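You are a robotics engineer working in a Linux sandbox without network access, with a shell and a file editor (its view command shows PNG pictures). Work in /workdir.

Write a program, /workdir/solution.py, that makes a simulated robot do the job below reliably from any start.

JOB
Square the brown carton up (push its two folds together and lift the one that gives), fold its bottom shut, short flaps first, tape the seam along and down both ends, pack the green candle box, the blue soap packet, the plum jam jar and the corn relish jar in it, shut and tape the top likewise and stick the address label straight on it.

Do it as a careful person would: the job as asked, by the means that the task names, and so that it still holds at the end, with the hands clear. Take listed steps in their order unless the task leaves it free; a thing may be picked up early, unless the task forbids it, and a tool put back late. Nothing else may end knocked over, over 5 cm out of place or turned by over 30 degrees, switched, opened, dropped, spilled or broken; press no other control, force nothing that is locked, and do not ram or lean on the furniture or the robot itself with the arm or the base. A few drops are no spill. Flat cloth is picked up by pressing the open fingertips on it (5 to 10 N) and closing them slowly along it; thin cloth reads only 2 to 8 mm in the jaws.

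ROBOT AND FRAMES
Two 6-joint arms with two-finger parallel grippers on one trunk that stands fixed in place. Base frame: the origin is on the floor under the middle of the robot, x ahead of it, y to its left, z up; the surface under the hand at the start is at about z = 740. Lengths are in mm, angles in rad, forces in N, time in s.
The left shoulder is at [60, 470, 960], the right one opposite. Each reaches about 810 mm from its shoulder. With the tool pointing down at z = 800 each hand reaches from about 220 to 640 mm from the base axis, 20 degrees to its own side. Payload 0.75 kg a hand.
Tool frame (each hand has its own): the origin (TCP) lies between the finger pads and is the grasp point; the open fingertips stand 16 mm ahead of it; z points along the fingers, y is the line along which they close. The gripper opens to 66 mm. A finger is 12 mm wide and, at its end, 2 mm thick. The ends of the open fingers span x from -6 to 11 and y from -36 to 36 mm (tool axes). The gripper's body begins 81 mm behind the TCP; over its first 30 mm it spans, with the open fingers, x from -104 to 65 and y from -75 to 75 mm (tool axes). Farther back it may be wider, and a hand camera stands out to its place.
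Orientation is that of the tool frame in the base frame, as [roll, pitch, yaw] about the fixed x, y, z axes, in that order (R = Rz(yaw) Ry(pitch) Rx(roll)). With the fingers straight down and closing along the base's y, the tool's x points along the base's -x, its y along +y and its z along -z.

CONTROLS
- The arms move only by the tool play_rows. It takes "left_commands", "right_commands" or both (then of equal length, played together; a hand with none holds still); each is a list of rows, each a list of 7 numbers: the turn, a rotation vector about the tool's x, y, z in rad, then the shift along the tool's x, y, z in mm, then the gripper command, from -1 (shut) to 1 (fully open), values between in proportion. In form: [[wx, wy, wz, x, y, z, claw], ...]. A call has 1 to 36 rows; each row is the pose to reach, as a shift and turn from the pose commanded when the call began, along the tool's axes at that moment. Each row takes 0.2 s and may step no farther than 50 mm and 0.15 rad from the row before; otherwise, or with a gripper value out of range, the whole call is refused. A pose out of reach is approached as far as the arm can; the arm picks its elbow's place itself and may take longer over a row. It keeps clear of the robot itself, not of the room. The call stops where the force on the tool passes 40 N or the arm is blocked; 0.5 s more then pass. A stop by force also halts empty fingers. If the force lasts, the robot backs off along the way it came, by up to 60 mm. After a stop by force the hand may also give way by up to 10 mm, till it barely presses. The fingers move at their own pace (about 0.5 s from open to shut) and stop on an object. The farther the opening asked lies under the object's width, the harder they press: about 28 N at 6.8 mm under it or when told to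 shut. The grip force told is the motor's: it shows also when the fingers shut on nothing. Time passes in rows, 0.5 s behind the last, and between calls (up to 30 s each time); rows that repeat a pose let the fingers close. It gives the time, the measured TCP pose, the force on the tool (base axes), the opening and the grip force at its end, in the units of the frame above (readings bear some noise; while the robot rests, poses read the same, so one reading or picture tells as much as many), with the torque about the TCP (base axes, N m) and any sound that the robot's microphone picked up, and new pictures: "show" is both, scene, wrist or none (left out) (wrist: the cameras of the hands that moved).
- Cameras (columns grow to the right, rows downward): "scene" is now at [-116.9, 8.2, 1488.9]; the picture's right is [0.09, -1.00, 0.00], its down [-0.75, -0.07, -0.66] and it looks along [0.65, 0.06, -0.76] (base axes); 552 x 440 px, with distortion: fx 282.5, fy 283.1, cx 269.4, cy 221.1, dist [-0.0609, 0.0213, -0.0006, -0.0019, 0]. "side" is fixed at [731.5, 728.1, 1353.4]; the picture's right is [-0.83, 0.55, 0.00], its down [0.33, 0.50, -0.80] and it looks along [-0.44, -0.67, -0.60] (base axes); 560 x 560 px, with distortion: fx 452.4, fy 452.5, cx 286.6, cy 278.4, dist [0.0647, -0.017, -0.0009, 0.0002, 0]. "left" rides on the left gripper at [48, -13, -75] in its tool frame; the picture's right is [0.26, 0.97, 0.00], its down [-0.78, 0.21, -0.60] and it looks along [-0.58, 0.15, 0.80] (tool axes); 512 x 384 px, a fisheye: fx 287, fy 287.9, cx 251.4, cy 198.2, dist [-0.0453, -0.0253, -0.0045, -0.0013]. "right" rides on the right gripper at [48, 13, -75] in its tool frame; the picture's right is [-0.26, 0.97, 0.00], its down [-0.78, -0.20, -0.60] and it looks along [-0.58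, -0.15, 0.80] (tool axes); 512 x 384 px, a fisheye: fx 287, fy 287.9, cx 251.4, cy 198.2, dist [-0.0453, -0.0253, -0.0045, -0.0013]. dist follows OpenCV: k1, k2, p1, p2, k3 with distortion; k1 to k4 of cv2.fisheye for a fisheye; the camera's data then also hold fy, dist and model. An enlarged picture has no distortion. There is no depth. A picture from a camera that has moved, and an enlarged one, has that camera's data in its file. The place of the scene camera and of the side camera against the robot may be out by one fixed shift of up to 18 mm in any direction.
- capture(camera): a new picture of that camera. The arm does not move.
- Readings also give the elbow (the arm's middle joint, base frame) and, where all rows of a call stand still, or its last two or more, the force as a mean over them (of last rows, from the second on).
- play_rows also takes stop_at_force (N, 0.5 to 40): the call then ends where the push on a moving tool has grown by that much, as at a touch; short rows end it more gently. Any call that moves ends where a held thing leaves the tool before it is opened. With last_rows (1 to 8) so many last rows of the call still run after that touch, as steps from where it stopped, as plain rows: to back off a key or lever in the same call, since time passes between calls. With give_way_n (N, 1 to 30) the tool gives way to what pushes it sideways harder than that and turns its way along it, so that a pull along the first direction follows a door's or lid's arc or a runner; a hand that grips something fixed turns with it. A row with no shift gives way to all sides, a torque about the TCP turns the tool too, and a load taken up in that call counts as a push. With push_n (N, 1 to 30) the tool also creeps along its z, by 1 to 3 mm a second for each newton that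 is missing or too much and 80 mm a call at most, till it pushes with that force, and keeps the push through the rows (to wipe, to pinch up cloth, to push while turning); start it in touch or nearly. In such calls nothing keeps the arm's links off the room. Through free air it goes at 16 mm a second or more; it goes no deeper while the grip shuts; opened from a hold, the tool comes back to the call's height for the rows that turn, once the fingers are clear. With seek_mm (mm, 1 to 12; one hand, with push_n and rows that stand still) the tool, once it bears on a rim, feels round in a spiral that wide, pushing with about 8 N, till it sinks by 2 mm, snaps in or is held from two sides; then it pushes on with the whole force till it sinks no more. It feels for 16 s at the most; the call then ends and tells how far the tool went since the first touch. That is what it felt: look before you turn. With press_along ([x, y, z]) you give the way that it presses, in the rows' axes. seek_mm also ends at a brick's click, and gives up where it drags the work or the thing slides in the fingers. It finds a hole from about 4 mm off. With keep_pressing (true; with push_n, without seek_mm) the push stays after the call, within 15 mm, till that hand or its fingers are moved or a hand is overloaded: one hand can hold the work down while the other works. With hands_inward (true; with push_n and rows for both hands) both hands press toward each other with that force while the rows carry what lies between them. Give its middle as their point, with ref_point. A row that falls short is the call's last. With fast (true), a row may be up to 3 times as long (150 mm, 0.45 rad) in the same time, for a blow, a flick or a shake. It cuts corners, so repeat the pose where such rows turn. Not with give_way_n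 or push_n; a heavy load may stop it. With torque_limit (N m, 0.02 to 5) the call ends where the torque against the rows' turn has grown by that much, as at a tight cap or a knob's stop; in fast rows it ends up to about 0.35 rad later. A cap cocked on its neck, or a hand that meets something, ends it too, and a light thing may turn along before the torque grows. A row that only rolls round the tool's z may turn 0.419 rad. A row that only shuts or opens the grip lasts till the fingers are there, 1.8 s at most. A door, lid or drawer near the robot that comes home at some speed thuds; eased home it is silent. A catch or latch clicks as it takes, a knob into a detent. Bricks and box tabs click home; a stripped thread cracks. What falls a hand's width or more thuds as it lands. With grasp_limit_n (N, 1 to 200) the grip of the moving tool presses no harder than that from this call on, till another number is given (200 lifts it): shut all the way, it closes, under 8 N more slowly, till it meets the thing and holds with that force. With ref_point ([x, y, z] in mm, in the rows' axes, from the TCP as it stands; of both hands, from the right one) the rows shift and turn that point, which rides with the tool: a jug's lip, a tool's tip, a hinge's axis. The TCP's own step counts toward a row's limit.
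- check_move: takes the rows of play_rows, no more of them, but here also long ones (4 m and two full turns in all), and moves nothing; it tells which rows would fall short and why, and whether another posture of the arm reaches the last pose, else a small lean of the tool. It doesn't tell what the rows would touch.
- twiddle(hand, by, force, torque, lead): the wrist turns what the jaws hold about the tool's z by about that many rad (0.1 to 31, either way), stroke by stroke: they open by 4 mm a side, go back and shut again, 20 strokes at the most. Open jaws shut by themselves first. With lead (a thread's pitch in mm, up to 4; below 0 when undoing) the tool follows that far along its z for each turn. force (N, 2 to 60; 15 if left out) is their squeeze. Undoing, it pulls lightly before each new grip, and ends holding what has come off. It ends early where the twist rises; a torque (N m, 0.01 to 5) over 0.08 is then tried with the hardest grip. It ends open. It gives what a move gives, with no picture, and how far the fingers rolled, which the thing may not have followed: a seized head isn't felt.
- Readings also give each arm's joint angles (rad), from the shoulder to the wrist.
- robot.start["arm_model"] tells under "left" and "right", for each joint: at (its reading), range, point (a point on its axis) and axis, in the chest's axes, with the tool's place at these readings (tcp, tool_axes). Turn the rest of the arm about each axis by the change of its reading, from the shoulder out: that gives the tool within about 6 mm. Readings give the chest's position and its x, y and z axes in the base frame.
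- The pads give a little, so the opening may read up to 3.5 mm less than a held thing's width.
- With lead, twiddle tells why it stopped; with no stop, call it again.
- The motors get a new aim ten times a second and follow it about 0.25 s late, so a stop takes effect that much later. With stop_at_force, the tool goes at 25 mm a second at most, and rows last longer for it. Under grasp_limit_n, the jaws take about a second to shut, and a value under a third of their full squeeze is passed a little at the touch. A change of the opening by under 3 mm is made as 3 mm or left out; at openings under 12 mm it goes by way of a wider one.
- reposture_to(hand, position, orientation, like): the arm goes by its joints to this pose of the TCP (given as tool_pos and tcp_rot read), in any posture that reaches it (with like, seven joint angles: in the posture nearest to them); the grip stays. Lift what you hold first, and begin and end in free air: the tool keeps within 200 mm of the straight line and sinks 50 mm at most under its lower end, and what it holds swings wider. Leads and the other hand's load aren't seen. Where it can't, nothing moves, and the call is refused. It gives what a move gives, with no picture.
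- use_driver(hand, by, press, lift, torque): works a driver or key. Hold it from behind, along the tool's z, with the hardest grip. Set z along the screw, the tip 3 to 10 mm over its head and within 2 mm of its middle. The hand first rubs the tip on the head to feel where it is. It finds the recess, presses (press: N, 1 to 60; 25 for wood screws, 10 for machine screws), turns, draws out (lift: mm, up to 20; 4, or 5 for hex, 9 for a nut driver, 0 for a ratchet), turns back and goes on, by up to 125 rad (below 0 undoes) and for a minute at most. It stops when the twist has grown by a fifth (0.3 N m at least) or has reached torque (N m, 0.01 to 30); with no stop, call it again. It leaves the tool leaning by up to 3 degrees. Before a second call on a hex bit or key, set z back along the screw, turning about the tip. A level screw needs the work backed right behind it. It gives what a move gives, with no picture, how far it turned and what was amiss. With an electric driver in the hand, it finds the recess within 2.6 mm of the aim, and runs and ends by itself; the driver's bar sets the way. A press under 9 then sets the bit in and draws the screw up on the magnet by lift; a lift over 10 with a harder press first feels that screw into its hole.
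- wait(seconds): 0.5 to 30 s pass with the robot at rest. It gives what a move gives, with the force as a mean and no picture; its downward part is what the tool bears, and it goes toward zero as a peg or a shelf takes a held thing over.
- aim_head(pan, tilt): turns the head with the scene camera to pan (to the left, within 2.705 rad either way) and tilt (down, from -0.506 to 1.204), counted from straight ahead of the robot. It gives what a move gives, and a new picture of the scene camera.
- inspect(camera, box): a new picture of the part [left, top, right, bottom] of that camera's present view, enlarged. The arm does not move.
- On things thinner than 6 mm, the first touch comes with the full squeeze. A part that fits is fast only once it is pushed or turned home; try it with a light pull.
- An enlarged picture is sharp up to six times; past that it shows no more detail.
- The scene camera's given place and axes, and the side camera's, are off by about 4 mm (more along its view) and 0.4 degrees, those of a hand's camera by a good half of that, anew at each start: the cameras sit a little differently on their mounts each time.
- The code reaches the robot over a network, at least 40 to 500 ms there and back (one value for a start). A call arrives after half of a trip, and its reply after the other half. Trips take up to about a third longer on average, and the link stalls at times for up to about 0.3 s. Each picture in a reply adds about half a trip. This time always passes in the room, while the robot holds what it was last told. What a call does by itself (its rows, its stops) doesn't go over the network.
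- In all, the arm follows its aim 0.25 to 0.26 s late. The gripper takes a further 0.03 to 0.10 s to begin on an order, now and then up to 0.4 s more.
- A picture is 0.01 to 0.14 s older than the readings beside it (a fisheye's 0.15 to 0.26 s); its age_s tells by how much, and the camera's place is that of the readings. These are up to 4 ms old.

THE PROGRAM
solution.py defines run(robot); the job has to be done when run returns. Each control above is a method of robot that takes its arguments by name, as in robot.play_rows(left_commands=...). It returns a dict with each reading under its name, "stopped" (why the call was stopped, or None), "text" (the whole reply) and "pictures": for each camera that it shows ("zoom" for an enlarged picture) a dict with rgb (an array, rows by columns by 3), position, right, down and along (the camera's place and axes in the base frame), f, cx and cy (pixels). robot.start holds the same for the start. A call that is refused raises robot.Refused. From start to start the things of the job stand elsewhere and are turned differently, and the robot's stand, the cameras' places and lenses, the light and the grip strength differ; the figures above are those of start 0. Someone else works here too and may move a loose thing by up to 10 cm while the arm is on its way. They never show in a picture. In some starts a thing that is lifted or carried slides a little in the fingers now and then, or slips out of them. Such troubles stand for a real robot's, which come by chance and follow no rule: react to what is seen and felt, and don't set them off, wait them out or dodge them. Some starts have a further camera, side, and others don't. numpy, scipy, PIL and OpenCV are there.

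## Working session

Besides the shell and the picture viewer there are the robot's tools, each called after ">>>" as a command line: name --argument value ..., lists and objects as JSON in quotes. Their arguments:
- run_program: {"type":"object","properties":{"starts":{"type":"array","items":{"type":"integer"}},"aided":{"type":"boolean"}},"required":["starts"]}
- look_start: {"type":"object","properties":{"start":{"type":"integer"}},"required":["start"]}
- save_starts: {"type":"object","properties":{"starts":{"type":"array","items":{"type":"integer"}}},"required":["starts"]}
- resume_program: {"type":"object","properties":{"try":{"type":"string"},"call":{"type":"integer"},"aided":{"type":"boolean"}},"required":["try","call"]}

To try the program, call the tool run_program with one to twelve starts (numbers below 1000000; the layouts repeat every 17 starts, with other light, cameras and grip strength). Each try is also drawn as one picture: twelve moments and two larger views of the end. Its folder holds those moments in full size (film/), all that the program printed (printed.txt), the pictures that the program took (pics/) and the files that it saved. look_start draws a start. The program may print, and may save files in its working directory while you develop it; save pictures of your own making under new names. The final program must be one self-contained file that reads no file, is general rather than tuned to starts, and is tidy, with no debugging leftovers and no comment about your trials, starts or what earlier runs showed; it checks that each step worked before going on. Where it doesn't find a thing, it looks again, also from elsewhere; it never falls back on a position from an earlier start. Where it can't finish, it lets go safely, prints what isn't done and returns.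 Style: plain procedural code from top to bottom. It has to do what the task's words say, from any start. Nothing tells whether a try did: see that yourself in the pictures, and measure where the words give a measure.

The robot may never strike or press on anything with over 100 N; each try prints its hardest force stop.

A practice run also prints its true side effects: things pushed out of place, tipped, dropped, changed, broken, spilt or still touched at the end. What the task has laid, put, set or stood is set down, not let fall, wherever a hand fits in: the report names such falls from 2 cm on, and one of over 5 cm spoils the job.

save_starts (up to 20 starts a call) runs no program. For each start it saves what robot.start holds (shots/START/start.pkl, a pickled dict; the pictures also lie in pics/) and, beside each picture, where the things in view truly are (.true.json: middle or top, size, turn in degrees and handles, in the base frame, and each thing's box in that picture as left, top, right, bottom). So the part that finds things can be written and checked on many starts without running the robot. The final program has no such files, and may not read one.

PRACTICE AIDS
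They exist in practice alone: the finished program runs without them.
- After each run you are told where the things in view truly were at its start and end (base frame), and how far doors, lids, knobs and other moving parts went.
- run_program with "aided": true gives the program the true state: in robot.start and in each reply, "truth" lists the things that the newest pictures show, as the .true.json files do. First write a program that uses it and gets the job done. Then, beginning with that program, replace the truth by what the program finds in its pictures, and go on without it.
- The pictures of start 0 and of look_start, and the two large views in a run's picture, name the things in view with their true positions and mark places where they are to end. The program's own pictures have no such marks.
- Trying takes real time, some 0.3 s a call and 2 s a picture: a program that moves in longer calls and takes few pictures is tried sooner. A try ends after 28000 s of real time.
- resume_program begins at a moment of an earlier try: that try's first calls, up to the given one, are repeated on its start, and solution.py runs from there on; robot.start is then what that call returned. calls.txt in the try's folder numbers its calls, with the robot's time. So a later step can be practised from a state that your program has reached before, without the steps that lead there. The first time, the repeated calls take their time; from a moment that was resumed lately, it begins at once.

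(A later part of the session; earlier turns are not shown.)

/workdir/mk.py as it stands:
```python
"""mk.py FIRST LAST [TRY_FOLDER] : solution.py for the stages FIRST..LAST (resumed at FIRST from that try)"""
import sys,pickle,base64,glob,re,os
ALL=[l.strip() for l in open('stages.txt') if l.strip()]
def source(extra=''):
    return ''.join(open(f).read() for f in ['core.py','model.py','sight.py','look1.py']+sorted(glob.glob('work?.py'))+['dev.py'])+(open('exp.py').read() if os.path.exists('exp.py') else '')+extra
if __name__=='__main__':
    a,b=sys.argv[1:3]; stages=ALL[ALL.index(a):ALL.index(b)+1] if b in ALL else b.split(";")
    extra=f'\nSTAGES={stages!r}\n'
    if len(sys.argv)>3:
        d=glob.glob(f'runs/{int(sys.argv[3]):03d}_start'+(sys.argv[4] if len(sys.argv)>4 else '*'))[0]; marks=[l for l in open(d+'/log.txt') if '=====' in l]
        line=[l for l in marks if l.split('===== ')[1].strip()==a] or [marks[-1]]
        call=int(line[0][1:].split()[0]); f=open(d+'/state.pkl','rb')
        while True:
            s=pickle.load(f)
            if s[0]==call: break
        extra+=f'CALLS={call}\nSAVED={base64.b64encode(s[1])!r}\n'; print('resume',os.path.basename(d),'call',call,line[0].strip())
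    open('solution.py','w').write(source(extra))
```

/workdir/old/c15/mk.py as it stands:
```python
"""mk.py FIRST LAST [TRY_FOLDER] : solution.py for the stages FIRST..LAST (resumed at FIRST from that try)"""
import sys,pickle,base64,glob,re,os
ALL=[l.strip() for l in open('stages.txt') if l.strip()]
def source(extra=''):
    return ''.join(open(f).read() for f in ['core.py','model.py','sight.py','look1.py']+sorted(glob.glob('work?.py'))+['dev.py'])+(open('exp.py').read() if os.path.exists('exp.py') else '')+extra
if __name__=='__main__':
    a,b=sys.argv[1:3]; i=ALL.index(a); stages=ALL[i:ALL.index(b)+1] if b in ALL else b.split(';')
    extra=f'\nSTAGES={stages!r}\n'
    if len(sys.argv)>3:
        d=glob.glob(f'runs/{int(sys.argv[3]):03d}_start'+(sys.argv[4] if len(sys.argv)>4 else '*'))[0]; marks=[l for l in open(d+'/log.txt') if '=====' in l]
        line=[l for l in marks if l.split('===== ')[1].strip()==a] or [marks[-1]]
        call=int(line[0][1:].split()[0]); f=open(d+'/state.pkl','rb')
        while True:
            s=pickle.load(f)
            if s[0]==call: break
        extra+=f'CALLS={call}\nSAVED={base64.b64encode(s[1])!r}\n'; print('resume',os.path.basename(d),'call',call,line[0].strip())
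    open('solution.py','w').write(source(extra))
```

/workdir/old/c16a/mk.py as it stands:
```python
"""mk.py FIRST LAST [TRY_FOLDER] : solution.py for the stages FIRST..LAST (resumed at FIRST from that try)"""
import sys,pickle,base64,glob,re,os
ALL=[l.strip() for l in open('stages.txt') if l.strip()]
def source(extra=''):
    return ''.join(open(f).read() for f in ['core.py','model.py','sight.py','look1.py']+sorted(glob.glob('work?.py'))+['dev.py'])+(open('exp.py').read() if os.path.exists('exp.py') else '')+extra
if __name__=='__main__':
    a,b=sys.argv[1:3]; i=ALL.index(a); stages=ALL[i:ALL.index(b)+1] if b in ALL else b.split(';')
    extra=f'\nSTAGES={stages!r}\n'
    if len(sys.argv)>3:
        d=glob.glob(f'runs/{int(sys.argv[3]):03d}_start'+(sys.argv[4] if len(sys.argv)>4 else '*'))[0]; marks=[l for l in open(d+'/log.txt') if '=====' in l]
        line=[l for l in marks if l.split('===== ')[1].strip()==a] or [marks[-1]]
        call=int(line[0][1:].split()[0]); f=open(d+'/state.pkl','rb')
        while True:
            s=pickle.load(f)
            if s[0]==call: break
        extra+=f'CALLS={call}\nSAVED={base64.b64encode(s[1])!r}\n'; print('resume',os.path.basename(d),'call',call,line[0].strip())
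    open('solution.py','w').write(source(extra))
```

```bash
cd /workdir && cat sight.py look1.py
```

```text
# ------------------------------------------------------------------- seeing
# A thing is modelled as convex parts, each an array of corners, and its outline is fitted to
# an evidence map: 1 where a picture has the thing's colour, -1 where not, 0 where it may be hidden.

CASTS = {}


def project(picture, points):
    d = (points - picture['position']) @ picture['axes']
    return picture['middle'] + picture['f'] * d[..., :2] / np.maximum(d[..., 2:], 20)


def on_plane(picture, pixels, height):
    flat = (np.asarray(pixels, float) - picture['middle']) / picture['f']
    rays = flat @ picture['axes'][:, :2].T + picture['axes'][:, 2]
    return picture['position'] + rays * (height - picture['position'][2]) / rays[..., 2:]


def colour_cast(red, yellow):
    """Card is redder than the table by a fixed step; how far it is off its usual colour is the camera's doing."""
    hue = red - yellow / 3
    card = max(np.arange(0.02, 0.28, 0.01), key=lambda c: np.prod([np.mean(abs(hue - h) < 0.025) for h in (c, c - 0.1)]))
    return np.median(np.c_[red, yellow][abs(hue - card) < 0.03], 0) - [0.255, 0.345]


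def develop(reply, camera):
    """Free a picture of distortion and colour cast, and split it into redness, yellowness and brightness."""
    raw = reply['pictures'][camera]
    rgb, f, middle = np.asarray(raw['rgb']), raw['f'], np.array([raw['cx'], raw['cy']])
    if raw.get('model') == 'fisheye':
        lens = np.array([[f, 0, middle[0]], [0, raw['fy'], middle[1]], [0, 0, 1.0]])
        f, middle = 260.0, np.array([340.0, 240.0])
        plain = np.array([[f, 0, middle[0]], [0, f, middle[1]], [0, 0, 1.0]])
        rgb = cv2.fisheye.undistortImage(rgb, lens, np.array(raw['dist'], float), None, plain, (680, 480))
    red, green, blue = cv2.split(np.log(cv2.GaussianBlur(rgb.astype(np.float32), (0, 0), 0.8) + 4))
    red, yellow, light = red - green, green - blue, np.exp(np.maximum(np.maximum(red, green), blue))
    light /= np.percentile(light, 90)
    if camera not in CASTS:
        CASTS[camera] = colour_cast(red[light > 0.5], yellow[light > 0.5]).astype(np.float32)
    return {'position': np.array(raw['position'], float), 'f': f, 'middle': middle,
            'axes': np.c_[raw['right'], raw['down'], raw['along']], 'rgb': rgb, 'size': np.array(red.shape[::-1]),
            'red': red - CASTS[camera][0], 'yellow': yellow - CASTS[camera][1], 'light': light}


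def ramp(value, zero, one):
    return np.clip((value - zero) / (one - zero), 0, 1).astype(np.float32)


def evidence(picture, likeness):
    """What is dark or colourful, and unlike the thing, may be in front of it."""
    red, yellow, light = picture['red'], picture['yellow'], picture['light']
    hidden = (light < np.where(yellow < 0.13, 0.52, 0.33)) | (abs(red - 0.18) > 0.24) | (yellow > 0.58)
    hidden = cv2.morphologyEx((hidden & (likeness < 0.5)).astype(np.uint8), cv2.MORPH_OPEN, np.ones((5, 5)))
    return ((2 * likeness - 1) * (1 - cv2.dilate(hidden, np.ones((5, 5))))).astype(np.float32)


def sample(image, pixels):
    return cv2.remap(image, pixels.astype(np.float32), None, cv2.INTER_LINEAR)


def outline(picture, parts):
    """Points on the parts' joint outline, as weights on their corners, and its outward normals."""
    hulls, first = [], 0
    for part in parts:
        hulls.append(first + cv2.convexHull(project(picture, part).astype(np.float32), returnPoints=False)[:, 0])
        first += len(part)
    corners = np.vstack(parts)
    pixels = project(picture, corners)
    start, end = np.concatenate(hulls), np.concatenate([np.roll(h, -1) for h in hulls])
    along = pixels[end] - pixels[start]
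    length = np.linalg.norm(along, axis=1) + 1e-6
    total = np.cumsum(np.minimum(length, 600))
    marks = np.arange(2, total[-1], 4)
    edge = np.searchsorted(total, marks)
    share = ((total[edge] - marks) / np.minimum(length, 600)[edge])[:, None]
    weights = np.eye(first)[start[edge]] * share + np.eye(first)[end[edge]] * (1 - share)
    normals = (along[:, ::-1] * [1, -1] / length[:, None])[edge]
    beside = project(picture, weights @ corners)[:, None] + normals[:, None] * [[2.5], [5], [8]]
    outer = sample(1 - silhouette(picture, parts), beside).min(1) > 0.9
    return weights[outer], normals[outer]


def find_edges(signs, pixels, normals, reach):
    """How far along each normal the thing's edge lies, and how clear it is.

    An edge against what may hide the thing counts only where it lies outside the outline.
    """
    offsets = np.arange(-reach - 4, reach + 4.1, 0.5)
    sums = np.cumsum(sample(signs, pixels[:, None] + normals[:, None] * offsets[:, None]), 1)
    inside, outside = (sums[:, 8:-8] - sums[:, :-16]) / 8, (sums[:, 16:] - sums[:, 8:-8]) / 8
    offsets = offsets[8:-8] - 0.25
    filled = sums[:, 8:-8] - sums[:, [sums.shape[1] // 2]] > 1.4 * offsets
    clear = np.minimum(inside, 0.6 * (filled & (offsets > -1)) - outside)
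    best = np.argmax((inside - outside) * (clear > 0.25) - 0.3 * abs(offsets) / reach, 1)
    return offsets[best], ramp(clear[np.arange(len(best)), best], 0.25, 0.6)


def fit(picture, signs, model, guess, spread, reaches=(24, 16, 10, 6, 4, 4)):
    """Fit model(x) to the evidence, with x about guess give or take spread.

    Returns x, its inverse covariance and the share of the outline in view that lies on an edge.
    """
    guess, spread = np.array(guess, float), np.array(spread, float)
    x, certainty, match = guess, np.eye(len(guess)), 0
    for reach in reaches:
        weights, normals = outline(picture, model(x))
        if len(weights) < 8:
            return guess, np.diag(spread**-2), 0
        pixels, *moved = (project(picture, weights @ np.vstack(model(x + d)))
                          for d in (0, *np.diag(spread / 100)))
        slopes = 100 * np.sum((moved - pixels) * normals, -1).T
        miss, clear = find_edges(signs, pixels, normals, reach)
        step = np.zeros(len(x))
        for width in (reach / 2, reach / 3, reach / 5, reach / 5):
            trust = clear / (1 + ((miss - slopes @ step) / width)**2)**2 / 6
            certainty = slopes.T * trust @ slopes + np.eye(len(x))
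            step = np.linalg.solve(certainty, slopes.T * trust @ miss + (guess - x) / spread)
        x = x + step * spread
        in_view = abs(sample(signs, pixels[:, None] + normals[:, None] * [[-3], [3]])).min(1) > 0
        match = np.sum(in_view * clear * (abs(miss - slopes @ step) < 2.5)) / (in_view.sum() + 8)
    return x, certainty / np.outer(spread, spread), match


def silhouette(picture, parts, scale=1.0):
    image = np.zeros([int(n * scale) for n in picture['red'].shape], np.float32)
    for part in parts:
        pixels = np.round(((project(picture, part) + 0.5) * scale - 0.5) * 8).astype(np.int32)
        cv2.fillConvexPoly(image, cv2.convexHull(pixels), 1, shift=3)
    return image


def locate(picture, signs, model, guesses, spread, reach):
    """Slide each guess over the table by up to reach, then fit the best ones; x begins with the place.

    Returns x, the share of the outline that matches, and marks that grow with the area that does.
    """
    small = cv2.resize(signs, [n // 4 for n in signs.shape[::-1]], interpolation=cv2.INTER_AREA)

    def slide(x, reach):
        parts = model(x)
        centre = np.vstack(parts).mean(0)
        pad = int(min(80, reach * picture['f'] / np.linalg.norm(centre - picture['position']) / 4))
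        shape = silhouette(picture, parts, 0.25)
        scores = cv2.matchTemplate(np.pad(small, pad), 1.6 * shape - 0.6 * cv2.dilate(shape, np.ones((5, 5))),
                                   cv2.TM_CCORR)
        _, score, _, best = cv2.minMaxLoc(scores)
        shift = on_plane(picture, project(picture, centre) + 4 * (np.array(best) - pad), centre[2]) - centre
        return score, np.r_[x[:2] + shift[:2], x[2:]]

    slid = sorted((slide(np.array(x, float), reach) for x in guesses), key=lambda s: -s[0])
    fits = [fit(picture, signs, model, slide(x, reach / 4)[1], spread, (16, 10, 6, 4, 4)) for _, x in slid[:3]]
    return max(((x, match, slide(x, 0)[0] * (3 + match)) for x, _, match in fits), key=lambda f: f[2])


# ------------------------------------------------------ what things look like

CUBE = np.array([(i, j, k) for i in (0, 1) for j in (0, 1) for k in (0, 1)], float)


def carton_parts(state, x):
    """x: middle, yaw, the walls' angle, then the folds of the upper and of the lower flaps.

    The flaps are counted front, far, back, near.
    """
    u, wall = heading(x[3]), x[4]
    if state == 'lying':
        frame, height = np.c_[u, -Z, np.cross(Z, u)], CARD + SHORT / 2 * sind(wall)
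    else:
        frame, height = np.c_[u, np.cross(Z, u), Z], RIM[state] - TABLE - HIGH / 2
    corners = [LONG / 2 * i * X + SHORT / 2 * j * heading(wall) for i, j in ((-1, 1), (1, 1), (1, -1), (-1, -1))]
    parts = []
    for i, corner in enumerate(corners):
        side = corners[(i + 1) % 4] - corner
        along = unit(side)
        out, crease = np.array([-along[1], along[0], 0]), HIGH / 2 + 1 - 4 * (i % 2)
        parts.append(corner - crease * Z + CUBE @ [side, CARD * out, 2 * crease * Z])
        for up, fold in ((Z, x[5 + i]), (-Z, x[9 + i])):
            flap, face = up * cosd(fold) - out * sind(fold), out * cosd(fold) + up * sind(fold)
            parts.append(corner + CARD * along + crease * up + CARD / 2 * (out - face)
                         + CUBE @ [side - 2 * CARD * along, CARD * face, FLAP * flap])
    return list(np.array(parts) @ frame.T + x[:3] + height * Z)


def slab(low, high):
    return low + CUBE * np.subtract(high, low)


def drum(x, y, radius, low, high):
    return np.array([(x + radius * cosd(a), y + radius * sind(a), z) for a in range(0, 360, 15) for z in (low, high)])


def like_card(p):
    """Card is redder than the table, in sun and shade; by how much depends on the camera."""
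    hue = p['red'] - p['yellow'] / 3
    plain = hue[(abs(p['yellow'] - 0.33) < 0.17) & (abs(p['red'] - 0.22) < 0.19) & (p['light'] > 0.33)]
    table, card = 0.045, 0.165
    for _ in range(4):
        table, card = (np.median(np.append(plain[abs(plain - c) < 0.05], c)) for c in (table, card))
    step = max(card - table, 0.08)
    return (ramp(hue, table + 0.2 * step, table + 0.8 * step) * (p['red'] > table + 0.09)
            * (hue < card + 0.13) * (p['yellow'] < 0.6) * (p['light'] > 0.3))


def like_flat_card(p):
    """Lit evenly, card can be told from the table's wooden rim, which is yellower."""
    likeness, yellow = like_card(p), cv2.blur(p['yellow'], (3, 3))
    usual = np.median(np.append(yellow[likeness > 0.9], 0.35))
    return likeness * ramp(yellow, usual + 0.08, usual + 0.04)


def like_red(p):
    return ramp(p['red'] - p['yellow'] / 2, 0.3, 0.55)


def like_tape(p):
    """Tape is orange, or pink where it glares."""
    orange = np.minimum(ramp(p['yellow'], 0.45, 0.7), ramp(p['red'], 0.25, 0.42))
    return np.maximum(orange, ramp(cv2.blur(p['red'] - p['yellow'] / 3, (3, 3)), 0.15, 0.19) * (p['light'] > 0.5))


def like_paper(p):
    white = np.minimum(ramp(p['yellow'], 0.2, 0.11), ramp(p['light'], 0.35, 0.65))
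    return cv2.morphologyEx(white, cv2.MORPH_CLOSE, np.ones((7, 7)))


def like_leaflet(p):
    palest = np.percentile(p['yellow'][p['light'] > np.median(p['light'])], 10)
    pale = ramp(cv2.blur(p['yellow'], (3, 3)), palest + 0.07, palest + 0.02) * (p['light'] > 0.45)
    return cv2.morphologyEx(pale, cv2.MORPH_CLOSE, np.ones((5, 5)))


# For each thing: its parts about its middle, the middle's height, and how like it a pixel is.
LOOKS = {
    'red tape gun': ([slab((-153, -28, -17), (-30, -6, 13)), drum(32, 8, 54, -24, 24), drum(141, -50.5, 12, -24, 16)],
                     29, lambda p: np.maximum(like_red(p), like_tape(p))),
    'leaflet': ([slab((-164, -210, -1), (164, 210, 1)) @ turn(Y, -54).T], 133, like_leaflet),
    'address label': ([slab((-38, -57, 0), (38, 57, 0.3))], 75, like_paper),
    'green candle box': ([slab((-50, -20, -20), (50, 20, 20))], 20,
                         lambda p: np.minimum(ramp(p['red'], 0.05, -0.2), ramp(p['yellow'], -0.2, -0.05))),
    'blue soap packet': ([slab((-35, -22.5, -15), (35, 22.5, 15))], 15,
                         lambda p: np.minimum(ramp(p['red'], 0.05, -0.2), ramp(p['yellow'], 0.05, -0.15))),
    'plum jam jar': ([drum(0, 0, 25, 23, 33.5), drum(0, 0, 24.5, -29, 20)], 33.5,
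                     lambda p: ramp(p['red'] - p['yellow'] / 2, 0.14, 0.36)),
    'corn relish jar': ([drum(0, 0, 25, 23, 33.5), drum(0, 0, 24.5, -29, 20)], 33.5,
                        lambda p: np.minimum(ramp(p['yellow'] - p['red'], 0.14, 0.3), ramp(abs(p['red'] - 0.18), 0.28, 0.18))),
}


def thing_parts(name, x):
    """x: the middle's place on the table and the yaw."""
    return [part @ about_z(np.radians(x[2])).T + [x[0], x[1], TABLE + LOOKS[name][1]] for part in LOOKS[name][0]]


# ------------------------------------------------------------------ looking

ERRORS = {'left': np.zeros(12), 'right': np.zeros(12), 'scene': np.zeros(6)}


def spin(degrees):
    return Rotation.from_rotvec(np.radians(degrees)).as_matrix()


def moved(picture, pivot, change):
    """The picture with its camera shifted by change[:3] and turned about a pivot by change[3:]."""
    R = spin(change[3:])
    return {**picture, 'position': pivot + change[:3] + R @ (picture['position'] - pivot),
            'axes': R @ picture['axes']}


def influences(hand, q):
    """How a hand's camera shifts and turns for a degree of each joint, and for errors of its mount."""
    position, R = forward(hand, q)
    columns = [10 * np.r_[p - position, np.degrees(rotvec(M @ R.T))]
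               for p, M in (forward(hand, q + d) for d in np.radians(np.eye(6) / 10))]
    return np.c_[np.array(columns).T, np.kron(np.eye(2), R)]


def glance(hand):
    LINK['reply'] = LINK['robot'].wait(seconds=0.5)
    reply = LINK['robot'].capture(camera=hand)
    return moved(develop(reply, hand), reading(hand)[0], influences(hand, joints(hand)) @ ERRORS[hand])


def zoom(point, half):
    """An enlarged picture from the head, half mm to either side of a point."""
    view = WORLD['view']
    size = view['size']
    reach = half * view['f'] / ((point - view['position']) @ view['axes'][:, 2]) * size / size[0]
    centre = np.clip(project(view, point), reach, size - 1 - reach)
    reply = LINK['robot'].inspect(camera='scene', box=[int(v) for v in (*centre - reach, *centre + reach)])
    picture = develop(reply, 'zoom')
    return moved(picture, picture['position'], ERRORS['scene'])


def viewing_postures(hand, point, direction, spread, distance):
    """Postures from which a hand's camera looks at a point, about along a direction."""
    rng, found = np.random.default_rng(1), []
    mount, view = np.array([48, -13 * SIDE[hand], -75]), axes([-0.58, 0.15 * SIDE[hand], 0.8], Y)
    for _ in range(600):
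        ray = unit(direction + [*rng.normal(0, spread, 2), 0])
        R = axes(ray, rng.normal(size=3)) @ view.T
        position = point - distance * ray - R @ mount
        found += [q for q in postures(hand, position, R)
                  if position[0] > 250 and joint_margin(q) > 0.3 and q[4] > 0.4 and abs(q[3]) < 1.7 and q[2] > 0.7]
    if not found:
        raise Trouble(f'the {hand} camera cannot be brought to see {point.round()}')
    room = clearance(hand, found, OPEN, ('arm',)).min(0)
    return np.array(found)[room >= min(50, np.median(room))]


def most_unlike(found, count):
    picked = [found[0]]
    while len(picked) < count:
        picked.append(found[np.argmax(np.min([np.linalg.norm((found - q) / found.std(0), axis=1) for q in picked], 0))])
    return sorted(picked, key=lambda q: q[5])


def camera_error(picture, pivot, parts, guess, doubt):
    """How the camera would have to be moved to see the carton where it was thought to be."""
    return fit(picture, evidence(picture, like_flat_card(picture)),
               lambda x: list((np.array(parts) - pivot - x[:3]) @ spin(x[3:]) + pivot),
               guess, [40, 40, 40, 6, 6, 6], [reach for reach in (40, 30, 20, 12, 8, 5, 4, 4) if reach <= doubt])


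def solve_errors(views, parts):
    """Put what the cameras see down to the joints' offsets, the mounts and the carton's own place."""
    columns = {'left': slice(0, 12), 'right': slice(12, 24), 'scene': slice(24, 30)}
    spread = np.array([0.7, 0.2, 0.2, 2, 2, 2, 2, 2, 2, 0.3, 0.3, 0.3] * 2 + [8, 8, 8, 0.3, 0.3, 0.3, 50, 50, 5])
    errors = np.zeros(33)
    for doubt in (40, 20, 8):
        normal, right, good = np.diag(spread**-2), np.zeros(33), []
        for camera, picture, pivot, influence in views:
            slopes = np.zeros((6, 33))
            slopes[:, columns[camera]] = influence
            slopes[:, 30:] = -np.c_[np.eye(6)[:, :2], np.r_[np.radians(np.cross(Z, pivot - WORLD['box']['middle'])), Z]]
            error, certainty, match = camera_error(picture, pivot, parts, slopes @ errors, doubt)
            if doubt == 8: log('   view', camera, error, error - slopes @ errors, round(match, 2))
            if match > 0.6:
                certainty = np.linalg.inv(np.linalg.inv(certainty) + np.diag([0.5, 0.5, 0.5, 0.15, 0.15, 0.15])**2)
                normal += slopes.T @ certainty @ slopes
                right += slopes.T @ certainty @ error
                good.append(camera)
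        errors = np.linalg.solve(normal, right)
    if min(good.count(hand) for hand in HANDS) < 3:
        raise Trouble('the cameras do not agree on the carton')
    return {camera: errors[part] for camera, part in columns.items()}


def calibrate():
    """Each hand's camera and the head look at the flat carton, so that all three agree on places."""
    middle, views = WORLD['box']['middle'], []
    for hand in HANDS:
        for q in most_unlike(viewing_postures(hand, middle, -Z, 0.4, 330), 5):
            travel(hand, q, OPEN)
            views.append((hand, glance(hand), reading(hand)[0], influences(hand, joints(hand))))
        park(hand)
    picture = look_at_carton()
    if np.linalg.norm(WORLD['box']['middle'] - middle) > 4:
        raise Trouble('the carton was moved')
    views.append(('scene', picture, picture['position'], np.eye(6)))
    ERRORS.update(solve_errors(views, carton_parts('lying', carton_guess())))
    for hand in HANDS:
        offset = ARM[hand]['offset'] = np.radians(ERRORS[hand][:6])
        q = ARM[hand]['q'] + offset
        ARM[hand].update(q=q, target=ARM[hand]['target'] + offset, aim=(*forward(hand, q), OPEN))
    look_at_carton()
    look_at_goods()
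    look_at('address label')
    look_for(['leaflet'], WORLD['things']['leaflet'][0], 340)


def carton_guess(yaw=0, wall=0):
    box = WORLD['box']
    return np.r_[box['middle'], yaw_of(box['u']) + yaw, box['wall'] + wall, box['folds'],
                 [90 * (box['state'] == 'upright')] * 4]


def find_carton(picture, yaws, walls, reach):
    state, flat = WORLD['box']['state'], WORLD['box']['wall'] < 5 and walls == (0,)
    upper, lower = {'lying': (1, 1), 'standing': (10, 4), 'upright': (12, 0.1)}[state]
    spread = [30, 30, 0.1 if state == 'lying' else 1, 10, 0.1 if flat else 2 if state == 'upright' else 10,
              *[upper] * 4, *[lower] * 4]
    likeness = like_flat_card(picture) if flat else like_card(picture)
    return locate(picture, evidence(picture, likeness), lambda x: carton_parts(state, x),
                  [carton_guess(yaw, wall) for yaw in yaws for wall in walls], spread, reach)


def look_at_carton(yaws=(0, -12, 12), walls=(0,), reach=130):
    for half in (290, 380, 480):
        picture = zoom(WORLD['blocks']['carton'][0], half)
        x, match, _ = find_carton(picture, yaws, walls, reach)
        saw_carton(x, match)
        if match > 0.5:
            set_box(middle=x[:2], u=heading(x[3]), wall=x[4])
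            return picture
        yaws, walls, reach = range(-48, 49, 12), (0, -20, 20), reach + 60
    raise Trouble('the carton is not to be seen')


def likeliest(picture, changes, yaws=(0,)):
    """Of some changes that may have come over the carton, the first, unless a picture speaks for another."""
    before, marks = WORLD['box'], []
    for change in changes:
        WORLD['box'] = {**before, **change}
        marks.append(find_carton(picture, yaws, (0,), 30 * len(yaws))[2])
    WORLD['box'] = before
    log('   marks', np.round(marks))
    marks[0] += 0.08 * abs(marks[0])
    return changes[int(np.argmax(marks))]


def set_thing(name, x):
    centre, R = np.array([x[0], x[1], TABLE + LOOKS[name][1]]), turn(Z, x[2])
    WORLD['things'][name] = centre, x[2]
    if name == 'address label':
        WORLD['blocks']['feeder'] = block(centre + R @ [0, 14, -37], [120, 142, 78], R)
    elif name == 'leaflet':
        WORLD['blocks'][name] = block(centre + R @ turn(Y, -54) @ [0, 0, -30], [336, 426, 66], R @ turn(Y, -54))
    else:
        WORLD['blocks'][name] = block(centre, GOODS.get(name, (307, 125, 58)), R)


def find(picture, name, place, yaws, reach):
    """Look for a thing round a place in a picture, note it if it is there, and say how well it matches."""
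    likeness = LOOKS[name][2](picture)
    signs = 2 * likeness - 1 if name == 'address label' else evidence(picture, likeness)
    if 'jar' in name:
        centre, yaw = WORLD['things']['red tape gun']
        signs = np.minimum(signs, 1 - silhouette(picture, thing_parts('red tape gun', [*centre[:2], yaw])))
    x, match, _ = locate(picture, signs, lambda x: thing_parts(name, x), [(*place[:2], yaw) for yaw in yaws],
                         [30, 30, 0.1 if 'jar' in name else 15], reach)
    saw_thing(name, x, match)
    if name == 'address label':
        match -= 0.3  # the bare feeder has white on it too
    if match > 0.3:
        set_thing(name, x)
    return match


def turns_of(name, yaw):
    return [0] if 'jar' in name else yaw + np.arange(-80, 81, 16) / (1.6 if name in ('leaflet', 'address label') else 1)


def look_for(names, place, half, yaw=0):
    """Find things with the head camera, in ever wider views."""
    for wider in (1, 1.35, 1.8):
        picture = zoom(place, wider * half)
        names = [name for name in names if find(picture, name, place, turns_of(
            name, WORLD['things'].get(name, (place, yaw))[1]), 1.2 * wider * half) <= 0.3]
        if not names:
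            return
    raise Trouble(f'the {names[0]} is not to be seen')


def look_at(name):
    look_for([name], WORLD['things'][name][0], 260 if name == 'red tape gun' else 180)


def look_at_goods():
    names = [name for name in ('red tape gun', *GOODS) if name in WORLD['blocks']]
    places = np.array([WORLD['things'][name][0] for name in names])
    if names:
        look_for(names, (places.min(0) + places.max(0)) / 2, 300)


def look_from_hand(name):
    """Where the left hand's camera does not see a thing close by, the head looks for it."""
    centre, yaw = WORLD['things'][name]
    match = find(glance('left'), name, centre, [yaw], 30)
    if match < (0.3 if np.linalg.norm(WORLD['things'][name][0] - centre) < 12 else 0.6):
        set_thing(name, [*centre[:2], yaw])
        if WORLD.pop('confirmed', None) != name:
            park('left')
            look_at_goods()
            WORLD['confirmed'] = np.linalg.norm(WORLD['things'][name][0] - centre) < 8 and name


def choose_station():
    WORLD['station'] = np.array([np.clip(WORLD['box']['middle'][0] - 55, 365, 392), 5, TABLE])


def survey():
    """Find everything on the table."""
    WORLD.update(blocks={}, things={})
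    CASTS.clear()
    park(*HANDS)
    view = develop(LINK['robot'].aim_head(pan=0.0, tilt=0.9), 'scene')
    WORLD['view'] = {key: view[key] for key in ('position', 'axes', 'f', 'middle', 'size')}
    set_box(state='lying', middle=on_plane(view, view['middle'] + [0, 20], TABLE), u=Y, wall=2.2, folds=[0, 0, 0, 0])
    look_at_carton(range(-30, 31, 15), reach=250)
    look_at_carton()
    middle = WORLD['box']['middle']
    look_for(['red tape gun', *GOODS], middle + [60, 390, 0], 340, -90)
    look_for(['address label'], middle + [100, -300, 75], 260, -90)
    look_for(['leaflet'], middle + [360, 0, 130], 420)
    choose_station()
```

```bash
cd /workdir && cat tmp/tp.py tmp/wall.py tmp/pic.py; for s in 78 80; do echo == $s; grep -n "held\|=====\|TROUBLE" runs/097_start$s/log.txt | sed -n '/take_gun/,$p' | cut -c1-150 | head -40; done; nproc
```

```text
"""offline: pictures of a run with the program's state at that time"""
import sys; sys.path.insert(0,'/workdir'); sys.path.insert(0,'/workdir/tmp')
import mk,glob,json,pickle,numpy as np,cv2
from pic import files
exec(compile(mk.source(),'sol','exec'))
def log(*a): print(*a)
def unpickle(f):
    f=open(f,'rb')
    while True:
        try: yield pickle.load(f)
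        except EOFError: return
def shots(run,start):
    S=list(_shots(run,start)); CASTS.clear()
    for x in S[:18]:
        cam=files(run,start,[x[0]])[0].split('_')[-1][:-4]
        if cam not in CASTS: x[4]()
    return S
def _shots(run,start):
    d=glob.glob(f'/workdir/runs/{run:03d}_start{start}')[0]
    for call,stage,truth,arms,box in unpickle(d+'/truth.pkl'):
        def get(call=call,box=box):
            f=files(run,start,[call])[0]; raw=json.load(open(f[:-3]+'json')); raw['rgb']=cv2.imread(f)[...,::-1].copy()
            from vis import load
            cam=f.split('_')[-1][:-4]; p=develop({'pictures':{cam:load(f) if 'position' not in raw else raw}},cam); WORLD.update(blocks={},things=dict(box['things']),box=dict(box)); ERRORS.update(box['errors'])
            return moved(p,p['position'],ERRORS['scene']) if 'zoom' in f else p
        yield call,stage,{t['name']:t for t in truth},box,get
def state(run,start,call):
    for c,b in unpickle(glob.glob(f'/workdir/runs/{run:03d}_start{start}')[0]+'/state.pkl'):
        if c==call: a,w,e=pickle.loads(b); ARM.update(a); WORLD.clear(); WORLD.update(w); ERRORS.update(e); LINK['stage']=''; return
    raise KeyError(call)
"""wall.py RUN START:call ... : rectified near wall (b right-to-left, c down), 2 px per mm"""
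import sys; sys.path.insert(0,'/workdir/tmp')
from tp import *
out=[]
for arg in sys.argv[2:]:
    start,calls=arg.split(':'); S={s[0]:s for s in shots(int(sys.argv[1]),int(start))}
    for call in map(int,calls.split(',')):
        p=S[call][4](); x,m,_=find_carton(p,(0,),(0,),40); set_box(middle=x[:2],u=heading(x[3]),wall=x[4])
        P=np.array([[at(-123.5,b,c) for b in np.arange(60,-60,-.6)] for c in np.arange(10,-100,-.6)]); uv=project(p,P).astype(np.float32)
        im=cv2.remap(np.ascontiguousarray(p['rgb']).astype(np.float32),uv[...,0],uv[...,1],1); im=(im*200/np.percentile(im,95)).clip(0,255).astype(np.uint8)[...,::-1].copy()
        for c in range(0,-61,-15): cv2.line(im,(0,int((10-c)/.6)),(12,int((10-c)/.6)),(255,255,255))
        cv2.putText(im,f'{start}:{call}',(20,175),0,.5,(0,255,255)); out.append(im)
while len(out)%6: out.append(out[0]*0)
cv2.imwrite('/workdir/tmp/m.png',np.vstack([np.hstack(out[i:i+6]) for i in range(0,len(out),6)]))
"""pic.py RUN START COLS SCALE call... : montage of the zooms taken at those calls"""
import sys,glob; sys.path.insert(0,'/workdir/tmp'); from mont import mont
def files(run,start,calls):
    d=glob.glob(f'/workdir/runs/{int(run):03d}_start{start}')[0]; L=[l.split() for l in open(d+'/calls.txt')]
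    cs=[int(l[0]) for l in L if l[3] in('inspect','capture','aim_head')]; fs=[f for f in sorted(glob.glob(d+'/pics/*.png')) if '/000_' not in f]
    m=dict(zip(cs[::-1],fs[::-1])); return [m[min(m,key=lambda k:abs(k-int(c)))] for c in calls]
if __name__=='__main__': mont(files(sys.argv[1],sys.argv[2],sys.argv[5:]),int(sys.argv[3]),'/workdir/tmp/m.png',float(sys.argv[4]))
== 78
132:[230 383.5] ===== take_gun()
136:[240 411.8] ===== tape_near_end()
138:[249 423.3]    held [ 3. -7.  4.  0. -0. -3.] m 0.48 roller [-181.   -2.  -25.] err c [-13.  16.  23.] h [-5.  6. 21.]
139:[252 425.1]    held [ 3. -7.  3. -1. -2. -2.] m 0.52 roller [-161.   -2.  -20.] err c [-14.  13.  22.] h [-8.  7. 20.]
140:[255 426.7]    held [ 5. -8.  1.  0. -1. -2.] m 0.51 roller [-166.    6.  -21.] err c [-15.  16.  20.] h [-8.  8. 19.]
143:[260 433.9]    held [ 6. -9. -0.  1. -2. -4.] m 0.47 roller [-172.   -1.  -21.] err c [-15.  18.  26.] h [-8. 10. 24.]
144:[264 436.4]    held [ 6. -9. -1.  2. -3. -4.] m 0.45 roller [-161.    1.  -19.] err c [-15.  18.  25.] h [-10.  11.  24.]
145:[266 437.2]    held [  8. -10.  -2.   3.  -5.  -3.] m 0.47 roller [-162.   -1.  -22.] err c [-15.  17.  23.] h [-12.  12.  22.]
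148:[271 444.8]    held [  8. -10.  -3.   3.  -2.  -4.] m 0.40 roller [-171.   13.  -21.] err c [-16.  21.  33.] h [-11.  12.  30.]
149:[273 445.8]    held [  7. -10.  -2.   2.  -2.  -4.] m 0.40 roller [-167.    5.  -18.] err c [-17.  21.  32.] h [-10.  12.  31.]
155:[276 455.4] ===== tape_along()
157:[281 457.9]    held [ 53. -10.   3.  -3.  -5. -10.] m 0.71 roller [-138.  -14.  -18.] err c [-7.  3. -5.] h [-5.  1. -5.]
159:[286 461.8]    held [52. -6.  2. -1. -6.  1.] m 0.57 roller [-66.   4.  33.] err c [-8.  5. -2.] h [-8.  4. -3.]
160:[290 464.6]    held [53. -5.  2. -1. -6.  0.] m 0.66 roller [-112.    8.   24.] err c [-9.  5. -1.] h [-7.  4. -2.]
182:[306 484.8] ===== tape_far_end()
188:[314 502.4]    held [51.  0.  4.  1. -7.  0.] m 0.63 roller [154.  -6.   8.] err c [-6. -0. -3.] h [-6.  0. -2.]
189:[318 504.9]    held [49.  2.  5.  1. -7.  1.] m 0.62 roller [155.  -0.   3.] err c [-3. -2. -5.] h [-3. -1. -4.]
190:[323 508.0]    held [47.  4.  6.  1. -7.  1.] m 0.64 roller [154.   0.   6.] err c [-1. -3. -6.] h [-1. -2. -5.]
203:[334 539.2] ===== put_gun_back()
205:[337 542.0]    held [50.  1.  2.  2. -5.  2.] m 0.66 roller [293.  98.  21.] err c [-8.  0. -1.] h [-3.  1. -2.]
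210:[349 578.2] TROUBLE the tape does not cover the seam and both ends seal:2239
218:[358 586.6] ===== fold_long_flaps()
227:[370 612.0] ===== take_gun()
231:[380 636.9] ===== tape_near_end()
233:[387 646.7]    held [ 2. -3.  5. -2.  1. -0.] m 0.81 roller [-170.    2.  -22.] err c [-7.  3. -5.] h [-5.  3. -6.]
234:[389 647.5]    held [ 4. -2.  6. -3.  2. -0.] m 0.83 roller [-166.    5.  -20.] err c [-7.  3. -6.] h [-4. -0. -7.]
239:[392 656.3] ===== tape_along()
241:[398 659.6]    held [ 7. -2.  4. -3. -5. -1.] m 0.78 roller [-114.  -14.   24.] err c [-6.  4. -4.] h [-5.  1. -5.]
242:[401 661.4]    held [ 7. -3.  4. -3. -4. -1.] m 0.76 roller [-114.   10.   25.] err c [-7.  4. -5.] h [-4.  1. -5.]
266:[418 682.5] ===== tape_far_end()
272:[426 699.1]    held [ 3. -1.  3.  1. -7. -0.] m 0.63 roller [154.  -9.  14.] err c [-7.  0. -2.] h [-7.  1. -1.]
273:[430 701.8]    held [ 2.  0.  4.  1. -7. -0.] m 0.61 roller [152.  -1.   6.] err c [-6. -1. -3.] h [-5.  1. -2.]
284:[439 726.7] ===== put_gun_back()
286:[442 729.2]    held [ 4. -1.  2. -1. -4.  2.] m 0.66 roller [294.  83.  24.] err c [-7.  3. -3.] h [-1.  1. -4.]
291:[454 765.1] TROUBLE the tape does not cover the seam and both ends seal:2239
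299:[463 773.6] ===== fold_long_flaps()
308:[477 800.2] ===== take_gun()
312:[487 825.3] ===== tape_near_end()
314:[495 836.0]    held [ 2. -4.  4. -2.  2.  1.] m 0.73 roller [-169.    8.  -21.] err c [-8.  4. -4.] h [-7.  2. -5.]
315:[497 836.9]    held [ 4. -2.  4. -4.  2.  1.] m 0.79 roller [-165.    4.  -22.] err c [-6.  3. -7.] h [-5.  1. -8.]
== 80
108:[178 372.0] ===== take_gun()
112:[189 402.6] ===== tape_near_end()
114:[196 414.8]    held [ 3. -3.  0. -1.  1.  0.] m 0.72 roller [-168.    5.  -22.] err c [-1.  7. -5.] h [ 0.  7. -6.]
115:[201 419.7]    held [ 3. -2.  0. -1.  1.  0.] m 0.69 roller [-166.    1.  -19.] err c [-1.  7. -5.] h [ 0.  7. -6.]
121:[204 429.9] ===== tape_along()
123:[208 432.6]    held [ 7. -3. -1. -1. -4. -0.] m 0.75 roller [-114.  -10.   23.] err c [-2.  9. -4.] h [-3.  8. -4.]
124:[211 435.5]    held [ 8. -2. -1. -2. -3. -1.] m 0.74 roller [-114.   12.   24.] err c [-1.  8. -5.] h [-1.  7. -6.]
148:[228 462.1] ===== tape_far_end()
154:[237 482.5]    held [ 8.  3.  1.  2. -6.  2.] m 0.57 roller [155. -10.  10.] err c [-7.  7. -6.] h [-7. 11. -2.]
155:[242 487.5]    held [ 7.  4.  2.  1. -6.  3.] m 0.56 roller [154.  -1.   5.] err c [-6.  7. -7.] h [-6. 10. -3.]
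168:[253 522.3] ===== put_gun_back()
170:[258 528.5]    held [ 8.  2.  2.  2. -6.  5.] m 0.71 roller [362. 189.  25.] err c [-2.  8. -5.] h [ 6.  8. -8.]
180:[271 568.1] ===== turn_top_up
181:[271 568.1] ===== turn_over()
195:[292 618.6] ===== turn_for_taping2
200:[305 646.9] ===== spread_flaps
207:[316 687.3] ===== pack,'green candle box'
216:[339 729.9] ===== pack,'blue soap packet'
226:[363 770.6] ===== pack,'plum jam jar'
242:[391 822.5] ===== pack,'corn relish jar'
254:[415 863.3] ===== seal2
255:[415 863.3] ===== shut_top()
272:[447 941.3] ===== take_gun() #
276:[458 970.4] ===== tape_near_end() #
278:[467 984.8]    held [-2. -9. 19. -2.  4.  5.] m 0.60 roller [-158.    1.   -9.] err c [-3. 20.  9.] h [-9. 28. 12.]
279:[472 989.9]    held [  1. -10.  25.  -1.   6.   5.] m 0.68 roller [-169.   -0.  -15.] err c [-4. 17.  8.] h [-7. 22.  9.]
281:[474 992.5] !! ['stopped in row 5 (left hand): the held thing left the tool; the commanded pose is now the measured one']
282:[474 994.9] TROUBLE stopped in row 5 (left hand): the held thing left the tool; the commanded pose is now the measured one seal:2236 tape_seam:181
289:[486 1018.8] ===== fold_long_flaps() #
298:[504 1056.1] TROUBLE the long flaps are not held shut seal:2235 g:2369 fold_long_flaps:1541 hold_seam:1534
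303:[514 1073.7] ===== fold_long_flaps() #
312:[532 1110.2] ===== take_gun() #
313:[532 1110.2] TROUBLE the left hand cannot reach [143. -54. 831.] seal:2236 tape_seam:1813 g:2369 take_gun:1623 grip:1599 approach:527 choose:2310 
318:[542 1127.7] ===== fold_long_flaps() #
327:[560 1164.1] TROUBLE the long flaps are not held shut seal:2235 g:2369 fold_long_flaps:1541 hold_seam:1534
328:[566 1181.6] TROUBLE given up
2
```

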